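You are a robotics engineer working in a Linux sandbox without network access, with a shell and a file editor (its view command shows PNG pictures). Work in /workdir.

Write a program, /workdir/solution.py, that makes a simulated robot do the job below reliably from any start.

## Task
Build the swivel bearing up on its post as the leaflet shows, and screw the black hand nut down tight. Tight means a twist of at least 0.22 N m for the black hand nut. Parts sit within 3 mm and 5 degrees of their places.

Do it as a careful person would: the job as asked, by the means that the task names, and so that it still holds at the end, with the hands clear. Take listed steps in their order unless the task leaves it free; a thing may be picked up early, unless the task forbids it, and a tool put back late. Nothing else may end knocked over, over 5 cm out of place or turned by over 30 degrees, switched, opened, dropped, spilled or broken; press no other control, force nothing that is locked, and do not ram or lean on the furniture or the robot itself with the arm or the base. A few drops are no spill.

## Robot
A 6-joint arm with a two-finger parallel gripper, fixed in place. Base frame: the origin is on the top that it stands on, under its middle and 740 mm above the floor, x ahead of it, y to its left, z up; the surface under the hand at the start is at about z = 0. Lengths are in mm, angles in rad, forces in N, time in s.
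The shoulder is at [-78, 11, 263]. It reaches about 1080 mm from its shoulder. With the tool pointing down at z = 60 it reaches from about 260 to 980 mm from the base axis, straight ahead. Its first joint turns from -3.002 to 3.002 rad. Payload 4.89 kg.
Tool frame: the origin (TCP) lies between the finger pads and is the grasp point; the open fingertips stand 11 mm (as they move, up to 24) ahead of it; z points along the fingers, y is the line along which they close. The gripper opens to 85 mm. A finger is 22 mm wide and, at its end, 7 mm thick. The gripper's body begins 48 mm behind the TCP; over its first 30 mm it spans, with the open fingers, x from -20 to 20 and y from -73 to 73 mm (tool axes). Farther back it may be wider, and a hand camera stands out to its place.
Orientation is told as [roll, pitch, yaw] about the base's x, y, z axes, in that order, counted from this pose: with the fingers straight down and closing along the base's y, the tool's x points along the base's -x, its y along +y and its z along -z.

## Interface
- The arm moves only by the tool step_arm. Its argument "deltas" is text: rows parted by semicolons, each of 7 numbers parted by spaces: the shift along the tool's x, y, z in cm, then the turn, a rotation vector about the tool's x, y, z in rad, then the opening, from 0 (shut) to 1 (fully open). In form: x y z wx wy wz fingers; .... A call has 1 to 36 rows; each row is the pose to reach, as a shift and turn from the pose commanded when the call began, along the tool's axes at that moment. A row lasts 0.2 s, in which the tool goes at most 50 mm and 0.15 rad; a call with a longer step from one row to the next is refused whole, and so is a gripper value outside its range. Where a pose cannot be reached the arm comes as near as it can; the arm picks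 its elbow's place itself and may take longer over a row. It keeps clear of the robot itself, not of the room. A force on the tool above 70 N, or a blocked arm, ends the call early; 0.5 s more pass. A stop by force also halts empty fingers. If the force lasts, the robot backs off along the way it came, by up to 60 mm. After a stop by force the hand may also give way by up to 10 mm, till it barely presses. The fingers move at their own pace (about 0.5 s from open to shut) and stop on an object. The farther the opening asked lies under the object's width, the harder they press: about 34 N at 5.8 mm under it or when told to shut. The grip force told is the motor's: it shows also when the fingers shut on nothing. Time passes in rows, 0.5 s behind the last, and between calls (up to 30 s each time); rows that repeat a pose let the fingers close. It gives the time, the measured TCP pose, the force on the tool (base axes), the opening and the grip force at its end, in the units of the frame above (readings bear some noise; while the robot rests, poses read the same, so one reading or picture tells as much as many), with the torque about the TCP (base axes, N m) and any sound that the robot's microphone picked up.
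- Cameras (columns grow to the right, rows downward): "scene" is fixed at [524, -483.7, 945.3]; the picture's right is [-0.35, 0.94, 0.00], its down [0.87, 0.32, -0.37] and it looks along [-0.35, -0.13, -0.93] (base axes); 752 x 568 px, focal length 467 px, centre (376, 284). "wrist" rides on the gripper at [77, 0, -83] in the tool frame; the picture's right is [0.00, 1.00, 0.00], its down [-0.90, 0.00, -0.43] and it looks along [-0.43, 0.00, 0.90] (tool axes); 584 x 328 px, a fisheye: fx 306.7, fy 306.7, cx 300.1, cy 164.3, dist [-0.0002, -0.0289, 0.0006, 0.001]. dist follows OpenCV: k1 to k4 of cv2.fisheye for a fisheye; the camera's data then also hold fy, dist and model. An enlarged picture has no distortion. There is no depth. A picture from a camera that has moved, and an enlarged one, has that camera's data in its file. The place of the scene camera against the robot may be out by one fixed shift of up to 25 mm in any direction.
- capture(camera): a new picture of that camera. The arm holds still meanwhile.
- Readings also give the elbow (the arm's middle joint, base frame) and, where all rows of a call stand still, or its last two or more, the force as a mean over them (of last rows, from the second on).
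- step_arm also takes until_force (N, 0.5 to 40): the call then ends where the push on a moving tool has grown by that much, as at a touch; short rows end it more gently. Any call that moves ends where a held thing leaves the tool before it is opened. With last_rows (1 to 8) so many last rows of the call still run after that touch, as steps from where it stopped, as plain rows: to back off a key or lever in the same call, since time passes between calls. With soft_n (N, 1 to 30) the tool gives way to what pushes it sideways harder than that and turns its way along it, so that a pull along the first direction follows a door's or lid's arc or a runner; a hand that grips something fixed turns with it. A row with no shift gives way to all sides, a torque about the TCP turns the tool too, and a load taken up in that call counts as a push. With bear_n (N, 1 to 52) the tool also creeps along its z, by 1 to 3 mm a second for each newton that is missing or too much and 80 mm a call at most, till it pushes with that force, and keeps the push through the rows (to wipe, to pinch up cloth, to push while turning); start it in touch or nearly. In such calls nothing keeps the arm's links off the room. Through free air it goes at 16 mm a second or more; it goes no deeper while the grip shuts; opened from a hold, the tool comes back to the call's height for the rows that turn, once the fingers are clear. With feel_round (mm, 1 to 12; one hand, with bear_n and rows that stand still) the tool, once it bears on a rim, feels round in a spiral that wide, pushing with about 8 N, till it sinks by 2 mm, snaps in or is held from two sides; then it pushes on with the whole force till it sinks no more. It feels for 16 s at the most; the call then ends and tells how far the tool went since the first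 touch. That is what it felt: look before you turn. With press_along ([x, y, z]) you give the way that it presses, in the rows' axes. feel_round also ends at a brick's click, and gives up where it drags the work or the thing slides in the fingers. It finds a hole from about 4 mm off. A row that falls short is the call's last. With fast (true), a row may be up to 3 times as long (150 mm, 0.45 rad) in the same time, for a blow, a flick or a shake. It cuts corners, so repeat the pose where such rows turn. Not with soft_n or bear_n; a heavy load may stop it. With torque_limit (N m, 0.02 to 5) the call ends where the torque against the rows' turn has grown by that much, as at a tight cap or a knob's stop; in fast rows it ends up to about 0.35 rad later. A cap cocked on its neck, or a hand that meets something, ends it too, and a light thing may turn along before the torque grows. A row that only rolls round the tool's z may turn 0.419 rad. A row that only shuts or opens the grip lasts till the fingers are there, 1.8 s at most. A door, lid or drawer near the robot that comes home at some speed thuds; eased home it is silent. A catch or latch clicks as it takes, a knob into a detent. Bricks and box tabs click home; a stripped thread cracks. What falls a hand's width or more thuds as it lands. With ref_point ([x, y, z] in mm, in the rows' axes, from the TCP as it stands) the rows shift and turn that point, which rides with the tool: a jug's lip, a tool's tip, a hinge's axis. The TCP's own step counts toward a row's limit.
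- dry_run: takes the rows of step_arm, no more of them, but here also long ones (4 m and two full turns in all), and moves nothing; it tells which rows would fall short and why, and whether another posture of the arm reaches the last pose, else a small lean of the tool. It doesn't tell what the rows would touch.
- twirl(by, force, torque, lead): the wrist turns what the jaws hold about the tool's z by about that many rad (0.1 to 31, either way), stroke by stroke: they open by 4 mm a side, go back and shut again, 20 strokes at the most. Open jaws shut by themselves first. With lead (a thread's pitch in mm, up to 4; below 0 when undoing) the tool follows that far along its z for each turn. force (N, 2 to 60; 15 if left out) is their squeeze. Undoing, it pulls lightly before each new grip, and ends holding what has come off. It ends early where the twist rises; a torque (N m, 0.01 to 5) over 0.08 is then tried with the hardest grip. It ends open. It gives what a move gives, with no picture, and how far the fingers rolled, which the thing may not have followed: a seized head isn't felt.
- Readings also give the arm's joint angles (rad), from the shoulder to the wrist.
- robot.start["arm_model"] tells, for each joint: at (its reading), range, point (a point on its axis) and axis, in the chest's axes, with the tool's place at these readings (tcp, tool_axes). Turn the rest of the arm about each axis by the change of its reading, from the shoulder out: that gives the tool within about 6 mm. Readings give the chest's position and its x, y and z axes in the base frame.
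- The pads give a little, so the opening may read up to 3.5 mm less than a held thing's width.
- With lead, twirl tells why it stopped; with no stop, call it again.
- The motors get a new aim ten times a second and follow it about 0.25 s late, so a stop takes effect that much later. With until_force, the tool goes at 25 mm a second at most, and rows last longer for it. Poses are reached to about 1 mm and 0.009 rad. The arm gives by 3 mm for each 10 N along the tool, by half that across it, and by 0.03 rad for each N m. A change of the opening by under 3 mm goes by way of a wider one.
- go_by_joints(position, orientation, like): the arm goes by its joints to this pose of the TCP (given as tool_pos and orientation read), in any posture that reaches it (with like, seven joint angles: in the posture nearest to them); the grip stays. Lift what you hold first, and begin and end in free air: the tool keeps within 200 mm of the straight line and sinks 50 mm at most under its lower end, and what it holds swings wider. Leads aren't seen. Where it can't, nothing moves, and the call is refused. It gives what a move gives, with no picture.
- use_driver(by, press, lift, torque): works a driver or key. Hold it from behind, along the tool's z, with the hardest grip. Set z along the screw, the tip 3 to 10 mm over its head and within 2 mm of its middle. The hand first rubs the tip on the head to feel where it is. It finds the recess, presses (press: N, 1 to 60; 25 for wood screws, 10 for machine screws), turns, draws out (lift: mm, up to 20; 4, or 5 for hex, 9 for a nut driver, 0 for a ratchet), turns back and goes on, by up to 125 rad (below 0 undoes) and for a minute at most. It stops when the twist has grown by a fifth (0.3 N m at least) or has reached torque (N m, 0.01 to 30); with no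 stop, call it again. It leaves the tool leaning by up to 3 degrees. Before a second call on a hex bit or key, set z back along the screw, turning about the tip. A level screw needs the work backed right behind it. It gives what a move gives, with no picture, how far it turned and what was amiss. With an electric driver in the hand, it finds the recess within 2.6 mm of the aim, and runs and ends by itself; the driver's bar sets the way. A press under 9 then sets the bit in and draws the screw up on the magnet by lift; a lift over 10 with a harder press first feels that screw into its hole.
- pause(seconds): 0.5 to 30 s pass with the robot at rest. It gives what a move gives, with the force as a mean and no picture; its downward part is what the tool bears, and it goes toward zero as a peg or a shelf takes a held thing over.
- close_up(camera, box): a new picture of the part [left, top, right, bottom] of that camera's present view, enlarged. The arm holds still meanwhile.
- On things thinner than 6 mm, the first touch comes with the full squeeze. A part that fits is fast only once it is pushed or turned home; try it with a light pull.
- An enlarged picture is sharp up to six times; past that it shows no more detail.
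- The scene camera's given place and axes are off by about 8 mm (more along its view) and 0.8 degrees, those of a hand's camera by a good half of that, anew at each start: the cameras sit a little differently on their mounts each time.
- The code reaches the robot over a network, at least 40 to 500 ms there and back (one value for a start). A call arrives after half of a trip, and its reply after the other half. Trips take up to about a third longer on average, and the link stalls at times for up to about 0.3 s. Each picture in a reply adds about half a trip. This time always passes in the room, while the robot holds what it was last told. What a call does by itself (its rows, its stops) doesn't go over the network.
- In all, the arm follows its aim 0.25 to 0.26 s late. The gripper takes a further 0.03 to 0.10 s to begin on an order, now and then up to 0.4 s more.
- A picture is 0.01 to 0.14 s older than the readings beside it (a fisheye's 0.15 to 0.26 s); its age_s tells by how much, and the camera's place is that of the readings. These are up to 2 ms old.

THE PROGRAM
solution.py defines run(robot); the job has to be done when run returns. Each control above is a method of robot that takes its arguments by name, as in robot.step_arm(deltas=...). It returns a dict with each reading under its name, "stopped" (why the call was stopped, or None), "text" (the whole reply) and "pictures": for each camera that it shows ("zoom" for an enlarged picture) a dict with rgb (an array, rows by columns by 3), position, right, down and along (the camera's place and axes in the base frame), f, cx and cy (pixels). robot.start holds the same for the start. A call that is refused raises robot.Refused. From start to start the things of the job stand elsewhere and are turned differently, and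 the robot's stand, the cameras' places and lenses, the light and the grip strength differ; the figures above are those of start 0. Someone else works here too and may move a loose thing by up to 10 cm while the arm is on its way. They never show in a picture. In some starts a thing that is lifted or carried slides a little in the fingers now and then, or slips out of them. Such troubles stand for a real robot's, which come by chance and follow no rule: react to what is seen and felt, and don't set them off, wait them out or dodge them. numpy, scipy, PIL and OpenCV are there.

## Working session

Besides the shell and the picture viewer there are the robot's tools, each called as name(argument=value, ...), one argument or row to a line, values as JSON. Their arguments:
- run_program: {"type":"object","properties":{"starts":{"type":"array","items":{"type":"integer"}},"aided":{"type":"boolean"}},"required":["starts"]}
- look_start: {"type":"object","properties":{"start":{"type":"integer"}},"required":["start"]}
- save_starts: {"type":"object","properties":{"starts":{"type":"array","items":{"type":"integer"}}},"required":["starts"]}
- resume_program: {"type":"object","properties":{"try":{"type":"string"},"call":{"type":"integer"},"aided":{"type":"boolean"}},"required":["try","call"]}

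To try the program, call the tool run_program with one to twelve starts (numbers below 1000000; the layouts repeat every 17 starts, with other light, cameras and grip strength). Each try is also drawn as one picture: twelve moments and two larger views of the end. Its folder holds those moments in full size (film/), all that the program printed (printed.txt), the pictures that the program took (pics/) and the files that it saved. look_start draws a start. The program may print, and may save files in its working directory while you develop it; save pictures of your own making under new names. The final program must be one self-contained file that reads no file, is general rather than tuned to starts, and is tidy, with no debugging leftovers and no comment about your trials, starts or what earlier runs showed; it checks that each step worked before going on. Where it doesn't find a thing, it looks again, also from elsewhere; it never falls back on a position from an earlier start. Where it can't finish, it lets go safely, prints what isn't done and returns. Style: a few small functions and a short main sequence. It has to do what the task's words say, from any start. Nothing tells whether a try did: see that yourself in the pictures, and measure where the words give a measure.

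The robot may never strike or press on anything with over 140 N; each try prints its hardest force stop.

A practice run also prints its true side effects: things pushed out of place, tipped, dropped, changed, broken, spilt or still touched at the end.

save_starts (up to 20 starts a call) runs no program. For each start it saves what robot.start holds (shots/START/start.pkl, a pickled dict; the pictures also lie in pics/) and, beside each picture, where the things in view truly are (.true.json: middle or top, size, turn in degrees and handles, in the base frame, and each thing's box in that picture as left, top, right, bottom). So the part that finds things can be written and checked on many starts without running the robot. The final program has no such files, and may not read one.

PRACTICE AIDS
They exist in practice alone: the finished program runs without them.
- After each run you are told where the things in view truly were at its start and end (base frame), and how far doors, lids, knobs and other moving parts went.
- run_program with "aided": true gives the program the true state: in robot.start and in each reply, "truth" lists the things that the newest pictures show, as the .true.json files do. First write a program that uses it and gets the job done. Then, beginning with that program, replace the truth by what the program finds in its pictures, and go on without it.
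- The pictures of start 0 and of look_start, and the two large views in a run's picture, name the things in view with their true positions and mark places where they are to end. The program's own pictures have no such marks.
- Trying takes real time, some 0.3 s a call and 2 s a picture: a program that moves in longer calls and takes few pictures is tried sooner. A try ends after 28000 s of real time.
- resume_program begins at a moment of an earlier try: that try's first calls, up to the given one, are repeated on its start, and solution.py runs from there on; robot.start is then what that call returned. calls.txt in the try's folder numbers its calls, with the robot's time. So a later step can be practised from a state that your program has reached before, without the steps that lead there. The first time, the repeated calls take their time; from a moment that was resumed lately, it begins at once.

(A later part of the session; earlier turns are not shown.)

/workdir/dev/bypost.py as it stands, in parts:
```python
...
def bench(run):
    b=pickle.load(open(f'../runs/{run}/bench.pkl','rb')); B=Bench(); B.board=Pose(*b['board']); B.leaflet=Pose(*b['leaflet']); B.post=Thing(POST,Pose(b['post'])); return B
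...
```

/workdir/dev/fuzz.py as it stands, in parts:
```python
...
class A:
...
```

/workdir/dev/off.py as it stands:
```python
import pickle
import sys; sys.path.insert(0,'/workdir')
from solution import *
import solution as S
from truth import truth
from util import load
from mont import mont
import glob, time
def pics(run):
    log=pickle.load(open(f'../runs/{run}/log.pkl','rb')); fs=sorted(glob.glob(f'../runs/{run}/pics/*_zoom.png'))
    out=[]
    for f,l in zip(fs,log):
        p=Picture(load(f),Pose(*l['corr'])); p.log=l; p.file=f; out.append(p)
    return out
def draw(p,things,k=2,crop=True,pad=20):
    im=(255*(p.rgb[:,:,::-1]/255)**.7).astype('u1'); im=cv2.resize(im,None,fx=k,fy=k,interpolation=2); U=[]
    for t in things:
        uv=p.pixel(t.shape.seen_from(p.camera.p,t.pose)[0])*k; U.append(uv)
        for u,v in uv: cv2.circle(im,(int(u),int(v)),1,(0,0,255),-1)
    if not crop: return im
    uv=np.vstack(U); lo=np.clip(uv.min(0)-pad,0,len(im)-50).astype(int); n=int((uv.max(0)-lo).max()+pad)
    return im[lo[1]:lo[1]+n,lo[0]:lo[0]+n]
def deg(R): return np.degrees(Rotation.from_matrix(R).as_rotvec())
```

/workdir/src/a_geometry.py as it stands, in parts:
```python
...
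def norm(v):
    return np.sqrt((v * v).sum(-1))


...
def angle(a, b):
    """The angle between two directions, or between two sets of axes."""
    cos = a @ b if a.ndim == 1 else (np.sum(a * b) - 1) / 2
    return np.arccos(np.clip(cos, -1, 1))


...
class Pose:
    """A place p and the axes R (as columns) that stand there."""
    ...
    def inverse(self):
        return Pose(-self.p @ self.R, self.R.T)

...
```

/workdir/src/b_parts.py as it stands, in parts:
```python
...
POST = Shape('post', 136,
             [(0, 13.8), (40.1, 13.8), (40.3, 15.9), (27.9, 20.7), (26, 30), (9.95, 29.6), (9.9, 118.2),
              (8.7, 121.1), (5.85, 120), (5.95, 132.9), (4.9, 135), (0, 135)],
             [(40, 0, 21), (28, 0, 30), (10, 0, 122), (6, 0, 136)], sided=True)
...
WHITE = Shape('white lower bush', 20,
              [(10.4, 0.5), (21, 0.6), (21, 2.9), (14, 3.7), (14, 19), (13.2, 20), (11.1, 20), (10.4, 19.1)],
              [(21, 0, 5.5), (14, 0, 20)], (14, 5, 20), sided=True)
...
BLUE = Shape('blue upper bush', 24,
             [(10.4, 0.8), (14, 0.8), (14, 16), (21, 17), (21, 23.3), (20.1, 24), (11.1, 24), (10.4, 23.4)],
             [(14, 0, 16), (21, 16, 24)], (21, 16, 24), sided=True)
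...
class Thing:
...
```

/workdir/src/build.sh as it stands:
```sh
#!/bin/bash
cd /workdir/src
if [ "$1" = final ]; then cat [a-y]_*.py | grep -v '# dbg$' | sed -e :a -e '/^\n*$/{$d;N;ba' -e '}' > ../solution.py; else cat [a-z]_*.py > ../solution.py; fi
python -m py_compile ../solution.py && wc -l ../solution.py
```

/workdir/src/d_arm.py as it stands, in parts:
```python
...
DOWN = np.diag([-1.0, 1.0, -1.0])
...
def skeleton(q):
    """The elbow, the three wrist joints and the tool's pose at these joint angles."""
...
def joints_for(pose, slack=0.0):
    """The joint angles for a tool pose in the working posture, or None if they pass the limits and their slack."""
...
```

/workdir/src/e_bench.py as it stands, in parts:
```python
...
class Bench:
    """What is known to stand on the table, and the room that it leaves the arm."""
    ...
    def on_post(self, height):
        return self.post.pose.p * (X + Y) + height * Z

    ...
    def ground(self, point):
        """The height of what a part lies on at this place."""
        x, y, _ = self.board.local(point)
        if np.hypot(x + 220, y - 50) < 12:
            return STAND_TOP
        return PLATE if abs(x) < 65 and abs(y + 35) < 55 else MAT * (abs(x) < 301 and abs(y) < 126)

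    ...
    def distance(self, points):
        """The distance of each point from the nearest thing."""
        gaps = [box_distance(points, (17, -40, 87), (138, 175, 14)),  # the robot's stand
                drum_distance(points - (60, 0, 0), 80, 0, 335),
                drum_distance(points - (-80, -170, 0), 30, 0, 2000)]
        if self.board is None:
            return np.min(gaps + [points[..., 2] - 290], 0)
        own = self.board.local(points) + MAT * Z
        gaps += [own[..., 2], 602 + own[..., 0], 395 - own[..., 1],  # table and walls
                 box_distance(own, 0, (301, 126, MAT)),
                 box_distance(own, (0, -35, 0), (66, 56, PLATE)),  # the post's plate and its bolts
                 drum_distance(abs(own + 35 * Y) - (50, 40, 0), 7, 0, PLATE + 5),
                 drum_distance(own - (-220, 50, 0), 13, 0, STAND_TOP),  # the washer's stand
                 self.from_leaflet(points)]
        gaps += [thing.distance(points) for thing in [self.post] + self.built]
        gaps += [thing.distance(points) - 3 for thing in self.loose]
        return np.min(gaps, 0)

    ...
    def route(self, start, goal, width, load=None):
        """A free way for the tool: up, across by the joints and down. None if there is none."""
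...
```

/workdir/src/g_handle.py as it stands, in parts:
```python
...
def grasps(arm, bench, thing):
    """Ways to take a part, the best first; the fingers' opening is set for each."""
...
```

run_program(
  starts=[2023,0,2006],
  aided=true,
)

```text
start 2023: the program ran to its end; ended at 8 s after 11 calls; force stops 0; side effects: none; picture: runs/055_start2023/film.png
truly, at the start (base frame, mm): steel bearing race middle [95.0, -598.0, 15.0], turned 144.0 degrees; brass ball cage middle [285.0, -576.0, 16.0], turned 73.0 degrees; steel bearing race middle [389.0, -608.0, 11.0], turned 161.0 degrees; white lower bush middle [-136.0, -436.0, 21.0], turned 5.0 degrees; brown swivel hub middle [186.0, -857.0, 22.0], turned 135.0 degrees; blue upper bush middle [-70.0, -480.0, 23.0], turned -63.0 degrees; wide top washer middle [244.0, -732.0, 22.0], turned -45.0 degrees; black hand nut middle [35.0, -562.0, 19.0], turned 118.0 degrees; swivel leaflet middle [-128.0, -673.0, 133.0], turned 130.0 degrees; swivel post middle [149.0, -516.0, 79.0], turned 135.0 degrees
truly, at the end (base frame, mm): steel bearing race middle [95.0, -598.0, 15.0], turned 144.0 degrees; brass ball cage middle [285.0, -576.0, 16.0], turned 73.0 degrees; steel bearing race middle [389.0, -608.0, 11.0], turned 161.0 degrees; white lower bush middle [-136.0, -436.0, 21.0], turned 5.0 degrees; brown swivel hub middle [186.0, -857.0, 22.0], turned 135.0 degrees; blue upper bush middle [-70.0, -480.0, 23.0], turned -63.0 degrees; wide top washer middle [244.0, -732.0, 22.0], turned -45.0 degrees; black hand nut middle [35.0, -562.0, 19.0], turned 118.0 degrees
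0.9 1.2 every row is in reach
0.7 1.7 24 swing -2.06 gap 2.0 at 0, upper arm -25.8
0.48 2.06 18 swing -1.94 gap 1.3 at 1, upper arm 2.3
0.3 2.1 18 swing -1.94 gap 1.3 at 7, upper arm 38.0
0.3 1.5 17 swing -1.92 gap 5.4 at 5, upper arm 39.9
0.1 2.2 22 swing -2.02 gap -15.4 at 13, upper arm 106.5
-0.2 2.2 14 swing -1.86 gap 18.0 at 19, upper arm 145.2
-0.4 1.9 16 swing -1.90 gap 9.6 at 22, upper arm 145.2

start 0: the program ran to its end; ended at 11 s after 11 calls; force stops 0; side effects: none; picture: runs/055_start0/film.png
truly, at the start (base frame, mm): steel bearing race middle [95.0, -598.0, 15.0], turned 144.0 degrees; brass ball cage middle [285.0, -576.0, 16.0], turned 73.0 degrees; steel bearing race middle [389.0, -608.0, 11.0], turned 161.0 degrees; brown swivel hub middle [186.0, -857.0, 22.0], turned 135.0 degrees; blue upper bush middle [-70.0, -480.0, 23.0], turned -63.0 degrees; wide top washer middle [244.0, -732.0, 22.0], turned -45.0 degrees; black hand nut middle [35.0, -562.0, 19.0], turned 118.0 degrees; swivel leaflet middle [-128.0, -673.0, 133.0], turned 130.0 degrees; swivel post middle [149.0, -516.0, 79.0], turned 135.0 degrees
truly, at the end (base frame, mm): steel bearing race middle [95.0, -598.0, 15.0], turned 144.0 degrees; brass ball cage middle [285.0, -576.0, 16.0], turned 73.0 degrees; steel bearing race middle [389.0, -608.0, 11.0], turned 161.0 degrees; white lower bush middle [-136.0, -436.0, 21.0], turned 5.0 degrees; brown swivel hub middle [186.0, -857.0, 22.0], turned 135.0 degrees; blue upper bush middle [-70.0, -480.0, 23.0], turned -63.0 degrees; wide top washer middle [244.0, -732.0, 22.0], turned -45.0 degrees; black hand nut middle [35.0, -562.0, 19.0], turned 118.0 degrees
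0.9 1.2 every row is in reach
0.7 1.7 24 swing -2.06 gap 2.0 at 0, upper arm -25.8
0.48 2.06 18 swing -1.94 gap 1.3 at 1, upper arm 2.3
0.3 2.1 18 swing -1.94 gap 1.3 at 7, upper arm 38.0
0.3 1.5 17 swing -1.92 gap 5.4 at 5, upper arm 39.9
0.1 2.2 22 swing -2.02 gap -15.4 at 13, upper arm 106.5
-0.2 2.2 14 swing -1.86 gap 18.0 at 19, upper arm 145.2
-0.4 1.9 16 swing -1.90 gap 9.6 at 22, upper arm 145.2

start 2006: the program ran to its end; ended at 9 s after 11 calls; force stops 0; side effects: none; picture: runs/055_start2006/film.png
truly, at the start (base frame, mm): steel bearing race middle [95.0, -598.0, 15.0], turned 144.0 degrees; brass ball cage middle [285.0, -576.0, 16.0], turned 73.0 degrees; steel bearing race middle [389.0, -608.0, 11.0], turned 161.0 degrees; white lower bush middle [-136.0, -436.0, 21.0], turned 5.0 degrees; brown swivel hub middle [186.0, -857.0, 22.0], turned 135.0 degrees; blue upper bush middle [-70.0, -480.0, 23.0], turned -63.0 degrees; wide top washer middle [244.0, -732.0, 22.0], turned -45.0 degrees; black hand nut middle [35.0, -562.0, 19.0], turned 118.0 degrees; swivel leaflet middle [-128.0, -673.0, 133.0], turned 130.0 degrees
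truly, at the end (base frame, mm): steel bearing race middle [95.0, -598.0, 15.0], turned 144.0 degrees; brass ball cage middle [285.0, -576.0, 16.0], turned 73.0 degrees; steel bearing race middle [389.0, -608.0, 11.0], turned 161.0 degrees; white lower bush middle [-136.0, -436.0, 21.0], turned 5.0 degrees; brown swivel hub middle [186.0, -857.0, 22.0], turned 135.0 degrees; blue upper bush middle [-70.0, -480.0, 23.0], turned -63.0 degrees; wide top washer middle [244.0, -732.0, 22.0], turned -45.0 degrees; black hand nut middle [35.0, -562.0, 19.0], turned 118.0 degrees
0.9 1.2 every row is in reach
0.7 1.7 23 swing -2.04 gap 5.6 at 0, upper arm -21.5
0.48 2.06 17 swing -1.92 gap 5.4 at 1, upper arm 6.2
0.3 2.1 18 swing -1.94 gap 1.3 at 7, upper arm 38.0
0.3 1.5 17 swing -1.92 gap 5.4 at 5, upper arm 39.9
0.1 2.2 22 swing -2.02 gap -15.4 at 13, upper arm 106.5
-0.2 2.2 14 swing -1.86 gap 18.0 at 19, upper arm 145.2
-0.4 1.9 16 swing -1.90 gap 9.6 at 22, upper arm 145.2
```

```bash
cd /workdir/dev; cat > pole.py <<'E'
from fuzz import *
b=pickle.load(open('../runs/054_start2023/bench.pkl','rb'))
def one(p):
    B=Bench(); B.board=Pose(*b['board']); B.leaflet=Pose(*b['leaflet']); B.post=Thing(POST,Pose(b['post']))
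    B.loose=[Thing(BLUE,Pose([-70,-480,23.]))]
    p=np.array([*p,0.]); p[2]=B.ground(p)+10; t=Thing(WHITE,Pose(p)); arm=A()
    home=Pose(B.on_post(330),DOWN); arm.joints=joints_for(home)
    g=next((g for g in islice(grasps(arm,B,t),80) if B.route(home,g[0],arm.opening)),None)
    if not g: return p,'none'
    def gap(pose):
        e,f,s,t,_=skeleton(joints_for(pose,.1)); return round((norm((np.linspace(e,f,24)-(-80,-170,0))[:,:2])-75).min())
    load=Thing(WHITE,g[1].inverse()@t.pose); lifted=g[1]+(12*Z-60*g[1].axis); r=B.route(lifted,home,28,load)
    return p,'tilt %.2f'%angle(g[1].axis,-Z),gap(g[1]),gap(lifted),r and min(map(gap,r))
with Pool(2) as P:
    for r in P.map(one,[(-136,-436),(-134.5,-436.2),(-138,-434),(-100,-400),(-60,-400),(-110,-360),(-160,-400),(-140,-350)],1): print(*r)
E
echo r30; timeout 280 python pole.py; cd ../src; sed -i 's/(-80, -170, 0), 30, 0, 2000/(-80, -170, 0), 38, 0, 2000/' e_bench.py; ./build.sh; cd ../dev; echo r38; timeout 280 python pole.py
```

```text
r30
[-136. -436.   21.] tilt 0.59 2 9 9
[-134.5 -436.2   21. ] tilt 0.59 2 10 10
[-138. -434.   21.] tilt 0.59 2 9 9
[-100. -400.   21.] tilt 0.59 4 14 14
[ -60. -400.   21.] tilt 0.59 22 36 36
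[-110. -360.   21.] tilt 0.79 7 19 19
[-160. -400.   10.] none
[-140. -350.   10.] tilt 0.79 7 14 14
1481 ../solution.py
r38
[-136. -436.   21.] tilt 0.79 27 28 28
[-134.5 -436.2   21. ] tilt 0.79 28 28 28
[-138. -434.   21.] tilt 0.79 26 27 27
[-100. -400.   21.] tilt 0.79 15 19 19
[ -60. -400.   21.] tilt 0.59 22 36 36
[-110. -360.   21.] tilt 0.79 15 28 28
[-160. -400.   10.] none
[-140. -350.   10.] tilt 0.79 18 16 16
```

```bash
cd /workdir/src && ls -la && cat build.sh && cat a_geometry.py && cat h_main.py && cat z_debug.py
```

```text
total 108
drwxr-xr-x 2 agent agent  4096 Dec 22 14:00 .
drwxr-xr-x 9 agent agent  4096 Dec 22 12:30 ..
-rw-r--r-- 1 agent agent  3421 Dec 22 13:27 a_geometry.py
-rw-r--r-- 1 agent agent  6206 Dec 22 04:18 b_parts.py
-rwxr-xr-x 1 agent agent   247 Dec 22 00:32 build.sh
-rw-r--r-- 1 agent agent 14051 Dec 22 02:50 c_vision.py
-rw-r--r-- 1 agent agent  8238 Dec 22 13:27 d_arm.py
-rw-r--r-- 1 agent agent  5359 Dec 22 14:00 e_bench.py
-rw-r--r-- 1 agent agent   281 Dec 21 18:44 ed.py
-rw-r--r-- 1 agent agent 10190 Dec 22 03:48 f_look.py
-rw-r--r-- 1 agent agent 11077 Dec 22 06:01 g_handle.py
-rw-r--r-- 1 agent agent  6277 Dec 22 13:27 h_main.py
-rw-r--r-- 1 agent agent  8572 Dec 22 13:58 z_debug.py
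#!/bin/bash
cd /workdir/src
if [ "$1" = final ]; then cat [a-y]_*.py | grep -v '# dbg$' | sed -e :a -e '/^\n*$/{$d;N;ba' -e '}' > ../solution.py; else cat [a-z]_*.py > ../solution.py; fi
python -m py_compile ../solution.py && wc -l ../solution.py
"""Builds the swivel bearing on its post and screws the hand nut down.

Lengths are in mm, angles in rad, forces in N. All things are found with the
wrist camera, by fitting their known outlines to the edges in its pictures.
"""
from functools import lru_cache
from itertools import islice, product

import cv2
import numpy as np
from scipy import fft
from scipy.spatial.transform import Rotation

X, Y, Z = np.eye(3)
MAT, PLATE, POST_TOP, STAND_TOP = 11.0, 25.0, 147.0, 20.0  # heights over the table
LEAD = 1.75  # the thread's pitch
TORQUE, TIGHT = 0.6, 0.28  # N m: the peak twist to screw with, and the steady twist that the nut must bear


class Stuck(Exception):
    """A step could not be done."""


# ---------------------------------------------------------------- geometry

def norm(v):
    return np.sqrt((v * v).sum(-1))


def unit(v):
    return v / (norm(v)[..., None] + 1e-12)


def turn(vector):
    return cv2.Rodrigues(np.asarray(vector, float))[0]


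def angle(a, b):
    """The angle between two directions, or between two sets of axes."""
    cos = a @ b if a.ndim == 1 else (np.sum(a * b) - 1) / 2
    return np.arccos(np.clip(cos, -1, 1))


def toward(axis):
    """The shortest turn that takes the vertical to this axis."""
    return turn(unit(np.cross(Z, axis) + 1e-9 * X) * angle(Z, axis))


def circle(count):
    return np.arange(count) * 2 * np.pi / count


def spokes(count):
    """Level directions, evenly spread."""
    return np.outer(np.cos(circle(count)), X) + np.outer(np.sin(circle(count)), Y)


def grid(half, step):
    """A level square of points round the origin; rows grow with y."""
    ticks = np.arange(-int(half / step), int(half / step) + 1) * step
    return ticks[None, :, None] * X + ticks[:, None, None] * Y


class Pose:
    """A place p and the axes R (as columns) that stand there."""

    def __init__(self, p=(0, 0, 0), R=np.eye(3)):
        self.p, self.R, self.axis = np.asarray(p, float), R, R[:, 2]

    def __call__(self, points):
        return np.asarray(points) @ self.R.T + self.p

    def __matmul__(self, other):
        return Pose(self(other.p), self.R @ other.R)

    def __add__(self, shift):
        return Pose(self.p + shift, self.R)

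    def local(self, points):
        return (points - self.p) @ self.R

    def inverse(self):
        return Pose(-self.p @ self.R, self.R.T)

    def turned(self, vector):
        return Pose(self.p, turn(vector) @ self.R)


def line(start, end, step=40.0):
    """Poses along a straight way, without its first one."""
    twist = Rotation.from_matrix(end.R @ start.R.T).as_rotvec()
    count = int(max(norm(end.p - start.p) / step, norm(twist) / 0.13)) + 1
    return [start.turned(twist * k) + (end.p - start.p) * k
            for k in np.arange(1, count + 1) / count]


def on_level(eye, point, height):
    """Where the line of sight through a point has this height."""
    return point + (eye - point) * (height - point[2]) / (eye - point)[2]


def box_distance(points, middle, half):
    over = np.abs(points - middle) - half
    return norm(np.maximum(over, 0)) + np.minimum(over.max(-1), 0)


def drum_distance(points, radius, low, high):
    """Distance from an upright cylinder round the origin."""
    out = norm(points[..., :2]) - radius
    over = np.maximum(low - points[..., 2], points[..., 2] - high)
    return np.where((out > 0) & (over > 0), np.hypot(out, over), np.maximum(out, over))


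# ----------------------------------------------------------------- the job

def centre_over_post(arm, bench, load):
    """Holds the part upright over the post; returns it as it lies in the fingers, or None."""
    for _ in range(3):
        above = bench.on_post(POST_TOP + 20 + load.shape.half)
        depth = 36 if load.shape in (WASHER, NUT) else 60
        options = ([tool, tool + -depth * Z] for tool in holding(arm, load, above)
                   if free_depth(bench, tool, load.shape.width, depth) > depth - 11)
        if not (arm.holds(load.shape) and go_to_first(arm, bench, options, load) and arm.holds(load.shape)):
            return None
        load = look_in_hand(arm, load)
        axis = arm.pose.R @ load.pose.axis
        if norm(axis[:2]) < 0.2:
            R = toward(axis * np.sign(axis[2])).T @ arm.pose.R
            for height in (0, -12):
                arm.move(Pose(above + height * Z - R @ load.pose.p, R))
            return load


def slide_on(arm, bench, load, height):
    """Lowers the part over the post as far as the hand has room, and lets it slide home."""
    start = arm.pose
    middle = start(load.pose.p)
    goal = start + (bench.on_post(middle[2]) - middle)
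    goal += -free_depth(bench, goal, load.shape.width, middle[2] - height) * Z
    if arm.creep(goal, 9) and arm.pose.p[2] > goal.p[2] + 2 and arm.holds(load.shape):
        say('  blocked', arm.pose.p - goal.p)  # dbg
        arm.feel_down()
    say('  slid', arm.pose(load.pose.p) - bench.on_post(height), arm.pose.p - goal.p)  # dbg
    threaded = arm.pose.p[2] < goal.p[2] + 6
    if threaded:
        let_go(arm, load, (start.p[2] - arm.pose.p[2] + 15) * Z)
    else:
        arm.move(start + 12 * Z)
    return threaded


def is_tight(arm):
    """Grips the nut and turns on bit by bit, by one lobe at most, until it bears enough twist at rest."""
    if arm.joints[5] > HIGHEST[5] - 0.9:
        arm.move(arm.pose.turned(0.9 * Z))
    arm.set_fingers(NUT.width - 9)
    for _ in range(42):
        arm.follow([arm.pose.turned(-0.02 * Z)] * 4)
        say('  twist', arm.twist, arm.width, arm.force, arm.joints[5])  # dbg
        if arm.twist >= TIGHT and arm.holds(NUT):
            print(f'The nut bears a steady twist of {arm.twist:.2f} N m.')
            return True
    arm.set_fingers(NUT.width + 12)
    return False


def screw_on(arm, bench, load, height):
    """Sets the nut on the thread and turns it until it is tight; takes it off again if that fails."""
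    def over_seat():
        return arm.pose(load.pose.p)[2] - height

    def at(over):
        return arm.pose + (bench.on_post(height + over) - arm.pose(load.pose.p))
    arm.creep(at(5), 4)
    if not arm.holds(NUT):
        return False
    arm.feel_down()
    say('  nut felt', arm.pose(load.pose.p) - bench.on_post(height), arm.force)  # dbg
    if over_seat() > 3:
        for _ in range(5):
            if arm.twirl(20) or over_seat() < -1:
                say('  twirl', over_seat(), arm.force)  # dbg
                arm.move(at(max(over_seat(), 1)))  # with the fingertips clear of the washer
                if is_tight(arm):
                    let_go(arm, load, 60 * Z)
                    return True
    take_off(arm, load)
    return False


def fit(arm, bench, load, height):
    """Puts the held part on the post; if that fails, sets it down to be taken anew."""
    is_nut = load.shape is NUT
    for _ in range(1 if is_nut else 4):
        held = centre_over_post(arm, bench, load)
        load = held or load
        askew = norm(load.pose.p[:2]) > 2 or norm(load.pose.axis[:2]) > 0.07
        if not held or is_nut and askew:
            break
        if (screw_on if is_nut else slide_on)(arm, bench, load, height):
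            return True
    if arm.holds(load.shape):
        print(f'Setting the {load.shape.name} down for a better grip.')
        set_down(arm, bench, load)
    else:
        print(f'The {load.shape.name} slipped from the fingers.')
    return False


def add_part(arm, bench, shape, height):
    """Fetches a part and builds it in, again and again until it is seen in its place; the nut must be tight too."""
    near, on_post = bench.post.pose.p, None
    for _ in range(15):
        sighting = on_post or find(arm, bench, shape, near)
        if sighting: tell(arm, shape.name, sighting[0])  # dbg
        load = sighting and pick(arm, bench, *sighting)
        fitted = load and fit(arm, bench, load, height)
        if sighting and not load:
            print(f'The {shape.name} was not gripped; looking again.')
        near = arm.pose.p
        left_at_post = load and norm((near - bench.post.pose.p)[:2]) < 50
        on_post = (left_at_post or not sighting) and look_at_post(arm, bench, shape, height)
        if on_post and seated(bench, on_post[0], height) and (fitted or shape is not NUT):
            bench.built.append(Thing(shape, Pose(bench.on_post(height))))
            return
        if not (sighting or on_post):
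            raise Stuck(f'the {shape.name} was not found')
        if shape is NUT and load and not on_post:
            check_washer(arm, bench)
    raise Stuck(f'the {shape.name} could not be put in its place')


def check_washer(arm, bench):
    """Puts the washer back if it has come off with the nut."""
    washer = bench.built.pop()
    if look_at_post(arm, bench, WASHER, washer.pose.p[2]):
        bench.built.append(washer)
    else:
        add_part(arm, bench, WASHER, washer.pose.p[2])


def withdraw(arm):
    """Lowers whatever is still held until it rests, lets go and draws the hand back."""
    if arm.opening < arm.width - 3:
        arm.creep(arm.pose + -arm.pose.p[2] * Z, 4)
        arm.set_fingers(min(arm.width + 15, 85))
    arm.creep(arm.pose + -70 * arm.pose.axis, 10)


def run(robot):
    arm, bench = Arm(robot), Bench()
    try:
        arm.unfold()
        map_bench(arm, bench)
        for place in bench.board(TILES):
            scan(arm, bench, place)
        for shape, height in STACK:
            add_part(arm, bench, shape, height)
        print('The bearing is built and the nut is tight.')
    except (Stuck, robot.Refused) as trouble:
        withdraw(arm)
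        print(f'Stopped: {trouble}. Not done:', ', '.join(shape.name for shape, _ in STACK[len(bench.built):]))




import pickle, time
LOG = []; TRUE = {}; OUT = []
def fmt(a):
    return ' '.join('%.2f' % x if isinstance(x, (float, np.floating)) else '[' + ' '.join('%.2f' % v if np.abs(x).max() <= 1.01 else '%.1f' % v for v in x) + ']' if isinstance(x, np.ndarray) else str(x) for x in a)
def say(*a):
    OUT.append('%d %s' % (len(LOG), fmt(a)))
    open('notes.txt', 'w').write('\n'.join(OUT) + '\n')
def tell(arm, label, thing, other=None):
    word = {RACE: 'race', CAGE: 'cage', WHITE: 'white', HUB: 'hub', BLUE: 'blue', WASHER: 'washer', NUT: 'nut'}[thing.shape]
    true = sorted((t for t in TRUE.get('now') or [] if word in t['name']), key=lambda t: norm(thing.pose.p - t['centre']))
    say(label, thing.score, thing.pose.p, 'lean %.0f' % np.degrees(angle(thing.pose.axis, Z)),
        *(['err', thing.pose.p - true[0]['centre'], 'true lean', true[0]['tilt']] if true else []),
        *(['vs', other.score, other.pose.p - thing.pose.p, '%.1f' % np.degrees(angle(thing.pose.axis, other.pose.axis))] if other else []))
class Spy:
    def __init__(self, robot): self.robot = robot; self.start = robot.start; self.Refused = robot.Refused; self.calls = 0
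    def __getattr__(self, name):
        def call(**k):
            r = getattr(self.robot, name)(**k); self.calls += 1
            if r.get('truth'): TRUE['now'] = r['truth']['things'] if isinstance(r['truth'], dict) else r['truth']
            if 't' in r: TRUE['t'] = r['t']
            if name == 'twirl': say('   rolled', r.get('fingers rolled'), r.get('strokes'), r['stopped'], np.array(r['wrist_torque']))
            for l in r['text'].split('\n'):
                if 'sound' in l or 'heard' in l: say('  SOUND', l)
            return r
        return call
_run = run
_zoom = Arm.zoom
def _logged(self, point, radius):
    p = _zoom(self, point, radius); LOG.append(dict(point=point, radius=radius, tool=(self.pose.p, self.pose.R), corr=(self.correction.p, self.correction.R), width=self.width, truth=TRUE.get('now'), call=self.robot.calls)); return p
Arm.zoom = _logged
_map = map_bench
def map_bench(arm, bench):
    _map(arm, bench)
    pickle.dump(dict(board=(bench.board.p, bench.board.R), leaflet=(bench.leaflet.p, bench.leaflet.R), post=bench.post.pose.p), open('bench.pkl', 'wb'))
def run(robot):
    spy = Spy(robot)
    try: _run(spy)
    finally:
        pickle.dump(LOG, open('log.pkl', 'wb')); print('cpu %.0f' % time.process_time(), 'calls', spy.calls, 'pics', len(LOG), 't', TRUE.get('t'))

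INJECT = 'pole'
RNG = np.random.default_rng(int(time.time()))
if INJECT == 'offset':
    _hand = look_in_hand
    def look_in_hand(arm, load):
        t = _hand(arm, load); off = turn(Z * RNG.uniform(0, 6.3)) @ X * RNG.uniform(1.8, 3.0); say('  inject', off)
        TRUE['off'] = off
        return t
    _on = Bench.on_post
    def on_post(self, height):
        import sys
        return _on(self, height) + (TRUE.get('off', 0) if sys._getframe(1).f_code.co_name in ('slide_on', 'screw_on', 'centre_over_post') else 0)
    Bench.on_post = on_post

if INJECT == 'drop':
    _go = go_to_first
    DROPPED = set()
    def go_to_first(arm, bench, options, load=None):
        key = len(bench.built)
        if not load or key in DROPPED: return _go(arm, bench, options, load)
        DROPPED.add(key)
        if RNG.random() < (0.5 if key < 3 else 0.0): return _go(arm, bench, options, load)
        follow = arm.follow
        def slip(poses, **k):
            n = int(RNG.integers(0, len(poses) - 1)); follow(poses[:n + 1])
            keep = arm.opening; arm.opening = load.shape.width + 6
            follow([arm.pose] * 3); arm.opening = keep; follow([arm.pose] * 3)
            say('  DROP', load.shape.name, arm.pose.p); return 'dropped'
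        arm.follow = slip
        try: return _go(arm, bench, options, load)
        finally: del arm.follow

if INJECT == 'undo':
    _tw = Arm.twirl
    def _twirl(self, by):
        if not TRUE.get('once'): TRUE['once'] = 1; _tw(self, 10); return 'early'
        return _tw(self, by)
    Arm.twirl = _twirl

if INJECT == 'flip':
    _told, _screw = top_told, screw_on
    def top_told(picture, nut, earlier):
        t = _told(picture, nut, earlier)
        edge = abs(unit(nut.pose.local(picture.camera.p))[2]) <= 0.3
        return t if TRUE.get('tried') or edge else t.turned_over()
    def screw_on(arm, bench, load, height):
        TRUE['tried'] = 1
        return _screw(arm, bench, load, height)

if INJECT == 'loose':
    _screw = screw_on
    def screw_on(arm, bench, load, height):
        if TRUE.get('tried'): return _screw(arm, bench, load, height)
        TRUE['tried'] = 1
        arm.creep(arm.pose + (bench.on_post(height + 5) - arm.pose(load.pose.p)), 4); arm.feel_down()
        arm.twirl(25); let_go(arm, load, 60 * Z); return False


if INJECT == 'wall':
    STACK.insert(0, STACK.pop(4))
    _pick, _set = pick, set_down
    def pick(arm, bench, thing, picture):
        if TRUE.get('tried'):
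            load = _pick(arm, bench, thing, picture)
            if load: raise Stuck('test over: gripped')
            return
        TRUE['tried'] = 1
        global set_down
        def set_down(arm, bench, load):
            def options():
                for _ in range(30):
                    place = bench.board([-575, RNG.uniform(-250, -50), 22.3 - MAT])
                    for tool in holding(arm, load, place + 70 * Z):
                        if abs(tool.R[:, 1] @ bench.board.R[:, 1]) > 0.99 and free_depth(bench, tool, 56, 70) > 66: yield [tool, tool + -70 * Z]
            poses = go_to_first(arm, bench, options(), load); say('  WALL', poses and poses[1].p)
            if poses:
                arm.creep(poses[1] + -3 * Z, 4); arm.creep(arm.pose + (Z - 15 * bench.board.R[:, 0]), 4); let_go(arm, load, 5 * Z - 70 * arm.pose.axis)
            else: _set(arm, bench, load)
        _st = globals()['stances']
        globals()['stances'] = lambda arm, t: [s for s in _st(arm, t) if 0.5 < -s[2] < 0.7]
        pull_out(arm, bench, thing, picture.camera.p)
        globals()['stances'] = _st
        set_down = _set

if INJECT == 'lean':
    DROPPED = set()
    def dropper(f):
        def g(arm, bench, load, height):
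            key = len(bench.built)
            if key in DROPPED or len(DROPPED) > 7: return f(arm, bench, load, height)
            DROPPED.add(key)
            if RNG.random() < 0.45 or load.shape is HUB: return f(arm, bench, load, height)
            arm.move(arm.pose + turn(Z * RNG.uniform(0, 6.3)) @ X * (load.shape.drums[0][0] + RNG.uniform(12, 20)))
            arm.move(arm.pose + -max(0, free_depth(bench, arm.pose, load.shape.width, arm.pose(load.pose.p)[2] - height - 12) - 5) * Z)
            keep = arm.opening; arm.set_fingers(load.shape.width + 8); arm.move(arm.pose + 90 * Z); arm.set_fingers(keep)
            say('  DROP', load.shape.name, arm.pose.p); return False
        return g
    slide_on, screw_on = dropper(slide_on), dropper(screw_on)


if INJECT == 'washer':
    def run(robot):
        arm, bench = Arm(Spy(robot)), Bench()
        arm.unfold(); map_bench(arm, bench)
        for place in bench.board(TILES): scan(arm, bench, place)
        near = bench.post.pose.p; ok = []
        for k in range(7):
            load = pick(arm, bench, *find(arm, bench, WASHER, near))
            if load: arm.move(arm.pose + turn(Z * RNG.uniform(0, 6.3)) @ X * 90 + 60 * Z); load = look_in_hand(arm, load)
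            ok.append(bool(load and arm.holds(WASHER)))
            if load: set_down(arm, bench, load)
            near = arm.pose.p
        print(ok)


if INJECT == 'pole':
    import re
    def run(robot):
        arm = Arm(robot); arm.unfold()
        for q2, q3 in [(0.9, 1.2), (0.7, 1.7), (0.48, 2.06), (0.3, 2.1), (0.3, 1.5), (0.1, 2.2), (-0.2, 2.2), (-0.4, 1.9)]:
            a = np.array([-1.2, q2, q3, q2 + q3, 1.57, 0]); first = joint_way(arm.joints, a); first = first[::-1][::len(first) // 5 + 1][::-1]
            Q = [a + np.r_[-0.4 - 0.02 * k, 0, 0, 0, 0, 0] for k in range(30)]
            text = robot.dry_run(deltas=arm.rows(first + [skeleton(q)[-1] for q in Q]))['text']
            m = re.search(r'\(row (\d+)', text)
            if not m: print(q2, q3, text[:80]); continue
            q = Q[max(int(m[1]) - 1 - len(first), 0)]
            e, f, s, t, _ = skeleton(q); P = np.vstack([np.linspace(e, f, 24), np.linspace(f, s, 3), t, np.linspace(SHOULDER, e, 24)])
            g = norm((P - (-80, -170, 0))[:, :2]) - 75
            print(q2, q3, int(m[1]) - len(first), 'swing %.2f gap %.1f at %d, upper arm %.1f' % (q[0], g[:28].min(), g[:28].argmin(), g[28:].min()))
```

```bash
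cd /workdir/src && cat b_parts.py d_arm.py
```

```text
# --------------------------------------------------------------- the parts

class Shape:
    """A round part, with its origin at half its height.

    outline: the (radius, height) corners of its section.
    drums: (radius, low, high) cylinders that enclose it.
    band: the cylinder on which it is gripped.
    sided: whether it matters which end is up. lobes: their depth on its rim.
    """

    def __init__(self, name, height, outline, drums, band=(0, 0, 0), sided=False, lobes=0.0):
        self.name, self.sided, self.lobes = name, sided, lobes
        self.half = height / 2
        self.outline = np.array(outline, float) - [0, self.half]
        self.drums = [(r, low - self.half, high - self.half) for r, low, high in drums]
        self.width, self.band = 2 * band[0], np.outer(np.linspace(*band[1:], 25) - self.half, Z)
        self.size, self.bore = norm(self.outline).max() + lobes, self.outline[:, 0].min()
        solid = np.zeros((1600, 500), np.uint8)
        cv2.fillPoly(solid, [np.int32(np.round((self.outline + [0, 100]) * 8))], 1)
        self.solid = cv2.erode(solid, np.ones((3, 3)))

    def unhidden(self, points, eye):
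        depths = np.r_[0.5, 1, 1.6, 2.4, 3.4, np.arange(5, 60, 2.5), np.arange(60, 140, 6)]
        way = points[:, None] + unit(eye - points)[:, None] * depths[:, None]
        rows = np.clip((way[..., 2] + 100) * 8 + 0.5, 0, 1599).astype(int)
        columns = np.clip(norm(way[..., :2]) * 8 + 0.5, 0, 499).astype(int)
        return ~self.solid[rows, columns].any(1)

    @lru_cache(maxsize=None)
    def aspect(self, degrees, distance):
        """Edge points, their directions and face points as seen from the side of +x."""
        eye = turn(Y * np.radians(degrees)) @ Z * distance
        points, directions, faces = [], [], []
        for (r, z), (r2, z2) in zip(self.outline, np.roll(self.outline, -1, 0)):
            out = spokes(int(4.2 * r) + 1)
            if r > 0:
                points.append(r * out + z * Z)
                directions.append(np.cross(Z, out))
            if np.hypot(r2 - r, z2 - z) > 3:
                faces.append(out[::3] * (r + r2) / 2 + Z * (z + z2) / 2)
            if abs(r2 - r) < 0.3 and z2 - z > 2 and eye[0] > r + 1:
                for side in (-1, 1):
                    flank = turn(Z * side * np.arccos(r / eye[0])) @ X * r
                    points.append(flank + np.outer(np.arange(z + 0.7, z2, 1.2), Z))
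                    directions.append(0 * points[-1] + Z)
        points, directions, faces = map(np.vstack, (points, directions, faces))
        seen = self.unhidden(points, eye)
        return points[seen], directions[seen], faces[self.unhidden(faces, eye)]

    def seen_from(self, eye, pose):
        """Edge points, their normals across the line of sight, and face points."""
        own = pose.local(eye)
        distance = 1.2 ** round(np.log(norm(own)) / np.log(1.2))
        aspect = self.aspect(2 * round(np.degrees(angle(unit(own), Z)) / 2), distance)
        spin = turn(Z * np.arctan2(own[1], own[0]))
        points, directions, faces = (a @ spin.T for a in aspect)
        if self.lobes:
            out = unit(points * (X + Y)) * (norm(points[:, :2]) > 15)[:, None]
            phase = 8 * np.arctan2(points[:, 1:2], points[:, :1])
            points = points + self.lobes * np.cos(phase) * out
            directions = directions - 0.42 * self.lobes * np.sin(phase) * out * (directions[:, 2:] == 0)
        points = pose(points)
        return points, unit(np.cross(eye - points, directions @ pose.R.T)), pose(faces)

    def foot(self, pose):
        """The height of its lowest point."""
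        rise, spread = pose.axis[2], norm(pose.axis[:2])
        return pose.p[2] + min(min(low * rise, high * rise) - r * spread for r, low, high in self.drums)


POST = Shape('post', 136,
             [(0, 13.8), (40.1, 13.8), (40.3, 15.9), (27.9, 20.7), (26, 30), (9.95, 29.6), (9.9, 118.2),
              (8.7, 121.1), (5.85, 120), (5.95, 132.9), (4.9, 135), (0, 135)],
             [(40, 0, 21), (28, 0, 30), (10, 0, 122), (6, 0, 136)], sided=True)
RACE = Shape('steel race', 8,
             [(10.4, 0.6), (25, 0.6), (25, 7.1), (24.1, 8), (11.2, 8), (10.4, 7.1)],
             [(25, 0, 8)], (25, 0, 8))
CAGE = Shape('brass ball cage', 9,
             [(10.4, 1.3), (23.9, 1.3), (23.9, 7.8), (23.4, 8.4), (10.8, 8.4), (10.4, 7.8)],
             [(24, 0, 9)], (24, 1, 8))
WHITE = Shape('white lower bush', 20,
              [(10.4, 0.5), (21, 0.6), (21, 2.9), (14, 3.7), (14, 19), (13.2, 20), (11.1, 20), (10.4, 19.1)],
              [(21, 0, 5.5), (14, 0, 20)], (14, 5, 20), sided=True)
HUB = Shape('brown hub', 56,
            [(14.3, 1.2), (15.4, 0), (20.4, 0), (22.35, 0.8), (22.35, 5.8), (21, 6.2), (21, 49.8),
             (22.35, 50.2), (22.35, 55.2), (20.4, 56), (15.4, 56), (14.3, 54.8)],
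            [(22.3, 0, 56)], (22.3, 0, 56))
LYING_HUB = Shape('brown hub', 44.6,  # as the fingers meet it when they take it by its ends
                  [(0, 0), (28, 0), (28, 44.6), (0, 44.6)], [(28, 0, 44.6)], (28, 22, 40), sided=True)
BLUE = Shape('blue upper bush', 24,
             [(10.4, 0.8), (14, 0.8), (14, 16), (21, 17), (21, 23.3), (20.1, 24), (11.1, 24), (10.4, 23.4)],
             [(14, 0, 16), (21, 16, 24)], (21, 16, 24), sided=True)
WASHER = Shape('washer', 3,
               [(6.5, 0.3), (19, 0.3), (19, 2.6), (18.6, 3), (6.9, 3), (6.5, 2.6)],
               [(19, 0, 3)], (19, -1.5, 3))
NUT = Shape('black hand nut', 16,
            [(6.2, 0), (7.4, 0), (19.2, 0), (19.2, 15.5), (8.1, 15.9), (6.2, 15.9)],
            [(20, 0, 16)], (20, 4, 16), sided=True, lobes=1.2)

# The leaflet's order, and the height of each part's middle in its place.
STACK = [(RACE, 45), (CAGE, 53.5), (RACE, 62), (WHITE, 76), (HUB, 97.5), (BLUE, 121.5),
         (WASHER, 135), (NUT, 144.5)]


class Thing:
    def __init__(self, shape, pose, score=1.0):
        self.shape, self.pose, self.score = shape, pose, score

    def turned_over(self):
        return Thing(self.shape, self.pose @ Pose(R=turn(np.pi * X)), self.score)

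    def distance(self, points):
        own = self.pose.local(points)
        return np.min([drum_distance(own, *drum) for drum in self.shape.drums], 0)


# ----------------------------------------------------------------- the arm

DOWN = np.diag([-1.0, 1.0, -1.0])
SHOULDER = np.array([60.0, 0.0, 263.0])
LOWEST = np.array([-2.9, -1.6, 0.15, -1.1, 0.45, -3.0])
HIGHEST = np.array([2.9, 1.9, 2.82, 4.7, 2.7, 3.0])
SLACK = 0.12  # how far a joint may stand past the limits within which goals are chosen
SIGHT = unit(np.array([-0.28, 0.0, 0.96]))  # a line of sight clear of the fingers, in the tool's axes


def skeleton(q):
    """The elbow, the three wrist joints and the tool's pose at these joint angles."""
    out, side = turn(Z * q[0]).T[:2]
    elbow = SHOULDER + 7 * side + 425 * (np.sin(q[1]) * out + np.cos(q[1]) * Z)
    first = elbow + 392 * (np.sin(q[1] + q[2]) * out + np.cos(q[1] + q[2]) * Z)
    pitch = q[1] + q[2] - q[3]
    link = np.cos(pitch) * out - np.sin(pitch) * Z
    second = first + 127 * side
    third = second + 100 * link
    z = np.cos(q[4]) * side - np.sin(q[4]) * np.cross(link, side)
    x = -np.cos(q[5]) * link - np.sin(q[5]) * np.cross(z, link)
    return elbow, first, second, third, Pose(third + 242 * z, np.column_stack([x, np.cross(z, x), z]))


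def joints_for(pose, slack=0.0):
    """The joint angles for a tool pose in the working posture, or None if they pass the limits and their slack."""
    z, x = pose.axis, pose.R[:, 0]
    third = pose.p - 242 * z - SHOULDER
    if norm(third[:2]) < 170:
        return None
    swing = np.arctan2(third[1], third[0]) - np.arcsin(134 / norm(third[:2]))
    out, side = turn(Z * swing).T[:2]
    pitch = np.arctan2(-z @ out, -z[2])
    link = np.cos(pitch) * out - np.sin(pitch) * Z
    first = third - 100 * link
    cos = ((first @ out) ** 2 + first[2] ** 2 - 425 ** 2 - 392 ** 2) / (2 * 425 * 392)
    bend = np.arccos(np.clip(cos, -1, 1))
    lift = np.arctan2(first @ out, first[2]) - np.arctan2(392 * np.sin(bend), 425 + 392 * cos)
    q = np.array([swing, lift, bend, lift + bend - pitch, angle(z, side),
                  np.arctan2(-x @ np.cross(z, link), -x @ link)])
    return q if (q > LOWEST - slack).all() and (q < HIGHEST + slack).all() else None


def joint_way(start, end):
    """Tool poses along which all joints turn evenly, without the first one."""
    poses = [skeleton(q)[-1] for q in np.linspace(start, end, 13)]
    most = max(max(norm(a.p - b.p) / 42, angle(a.R, b.R) / 0.13) for a, b in zip(poses, poses[1:]))
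    return [skeleton(q)[-1] for q in np.linspace(start, end, int(12 * most) + 2)[1:]]


def fingertip(width):
    """How far the fingertips stand ahead of the TCP at this opening."""
    return 11 + 0.92 * (np.sqrt(57.15 ** 2 - (width / 2 - 4.6) ** 2) - 42.8)


@lru_cache(maxsize=None)
def hand_balls(width):
    """Balls (x, y, z, radius) that cover the hand and its camera, in the tool's frame."""
    pad, tip = width / 2, fingertip(width)
    finger = [(pad, 0), (pad + 7, 0), (pad, 8), (pad, 18), (pad, 28), (pad, 37),
              (pad + 14, 7), (pad + 15, 20), (pad + 17, 33)]
    links = [(pad + 12, tip - 46), (pad + 22, tip - 56), (pad / 2 + 41, -62), (pad / 2 + 40, -84)]
    balls = [(x, s * y, tip - back, 0) for y, back in finger for x in (-11, 0, 11) for s in (-1, 1)]
    balls += [(x, s * y, z, 12) for y, z in links for x in (-9, 9) for s in (-1, 1)]
    balls += [(x, y, z, 13) for x in (-9, 0, 9) for y in (-36, -18, 0, 18, 36) for z in (-58, -76, -94)]
    balls += [(32 * np.cos(t), 32 * np.sin(t), -108, 9) for t in circle(10)]
    balls += [(-47, y, z, 15) for y in (-8, 8) for z in (-92, -110)]
    balls += [(0, 0, -135, 42), (0, 0, -165, 42), (0, 0, -200, 45), (84, 0, -100, 26), (55, 0, -120, 18)]
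    return np.array(balls)


class Arm:
    def __init__(self, robot):
        self.robot, self.opening, self.correction, self.refused = robot, 85.0, Pose(), []
        self.note(robot.start)
        self.wrist = Picture(robot.start['pictures']['wrist'])
        self.mount = self.pose.inverse() @ self.wrist.given

    def note(self, reading):
        """Takes over a reply's readings; returns why the call stopped, if it did."""
        self.pose = Pose(reading['tool_pos'], Rotation.from_euler('xyz', reading['orientation']).as_matrix() @ DOWN)
        self.joints = np.delete(reading['joint angles'], 2)
        self.width, self.twist = reading['width'], reading['wrist_torque'][2]
        self.force = np.array(reading['ft_force'])  # dbg
        if reading['stopped']: say('  stop', reading['stopped'][:70], self.pose.p, self.force, self.width)  # dbg
        return reading['stopped']

    def rows(self, poses):
        rows, twist = [], np.zeros(3)
        for step in [self.pose.inverse() @ pose for pose in poses]:
            short = Rotation.from_matrix(step.R).as_rotvec()
            twist = min(short, short - 2 * np.pi * unit(short), key=lambda v: norm(v - twist))
            rows.append([*step.p / 10, *twist, self.opening / 85])
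        return ';'.join(' '.join('%.5f' % value for value in row) for row in rows)

    def follow(self, poses, **options):
        for first in range(0, len(poses), 36):
            stopped = self.note(self.robot.step_arm(deltas=self.rows(poses[first:first + 36]), **options))
            if stopped:
                return stopped

    def move(self, goal):
        return self.follow(line(self.pose, goal) + [goal] * 2)

    def creep(self, goal, force):
        """Moves slowly, and stops at a touch."""
        return self.follow(line(self.pose, goal, 4) + [goal], until_force=force)

    def feel_down(self):
        """Feels round until the held part's bore finds the post, and lets it sink."""
        self.follow([self.pose] * 5, bear_n=5, feel_round=4, press_along=(-Z @ self.pose.R).tolist())

    def holds(self, shape):
        return self.opening < shape.width and -5 < self.width - shape.width < 3

    def set_fingers(self, opening):
        self.opening = opening
        self.follow([self.pose] * 4)

    def twirl(self, by):
        """Turns the nut stroke by stroke; returns why that stopped, or None if it still runs."""
        stopped = self.note(self.robot.twirl(by=by, torque=TORQUE, lead=np.sign(by) * LEAD))
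        self.opening = self.width
        return stopped

    def can_follow(self, poses):
        """Whether the robot itself finds this way in reach and clear of its own body."""
        try:
            text = self.robot.dry_run(deltas=self.rows(poses[::-1][::len(poses) // 36 + 1][::-1]))['text']
        except self.robot.Refused:
            text = 'fall short'
        if 'fall short' in text:
            say('  dry', poses[-1].p, text[25:70])  # dbg
            self.refused = self.refused[-60:] + [poses[-1]]
        return 'fall short' not in text

    def was_refused(self, pose):
        return any(angle(pose.R, old.R) < 0.19 and norm(pose.p - old.p) < 12 for old in self.refused)

    def travel_cost(self, pose):
        q = joints_for(pose)
        return np.inf if q is None else np.abs(q - self.joints) @ [1, 1, 1, 0.5, 0.5, 0.5]

    def capture(self):
        return Picture(self.robot.capture(camera='wrist')['pictures']['wrist'], self.correction)

    def zoom(self, point, radius):
        self.wrist.camera = self.pose @ self.mount @ self.correction
        half = np.clip(radius / self.wrist.grain(point), 45, 150)
        middle = np.clip(self.wrist.pixel(point), half, np.array(self.wrist.rgb.shape[1::-1]) - half)
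        box = [int(v) for v in (*(middle - half), *(middle + half))]
        return Picture(self.robot.close_up(camera='wrist', box=box)['pictures']['zoom'], self.correction)

    def unfold(self):
        """Lifts the hand over everything on the bench, in the working posture."""
        q, wanted = self.joints, joints_for(self.pose)
        if wanted is not None and np.abs(q - wanted).max() < 0.2:
            self.move(self.pose + Z * max(0, 380 - self.pose.p[2]))
            return
        for swing in (q[0], 0.45):
            self.follow(joint_way(self.joints, [swing, -1.1, 0.95, -0.15, np.pi / 2, q[5]]))
        home = [0.45, -0.45, 1.9, 1.45, np.pi / 2, 0]
        goal = skeleton(home)[-1]
        self.note(self.robot.go_by_joints(
            position=goal.p.tolist(), orientation=Rotation.from_matrix(goal.R @ DOWN).as_euler('xyz').tolist(),
            like=np.insert(home, 2, 0).tolist()))
```

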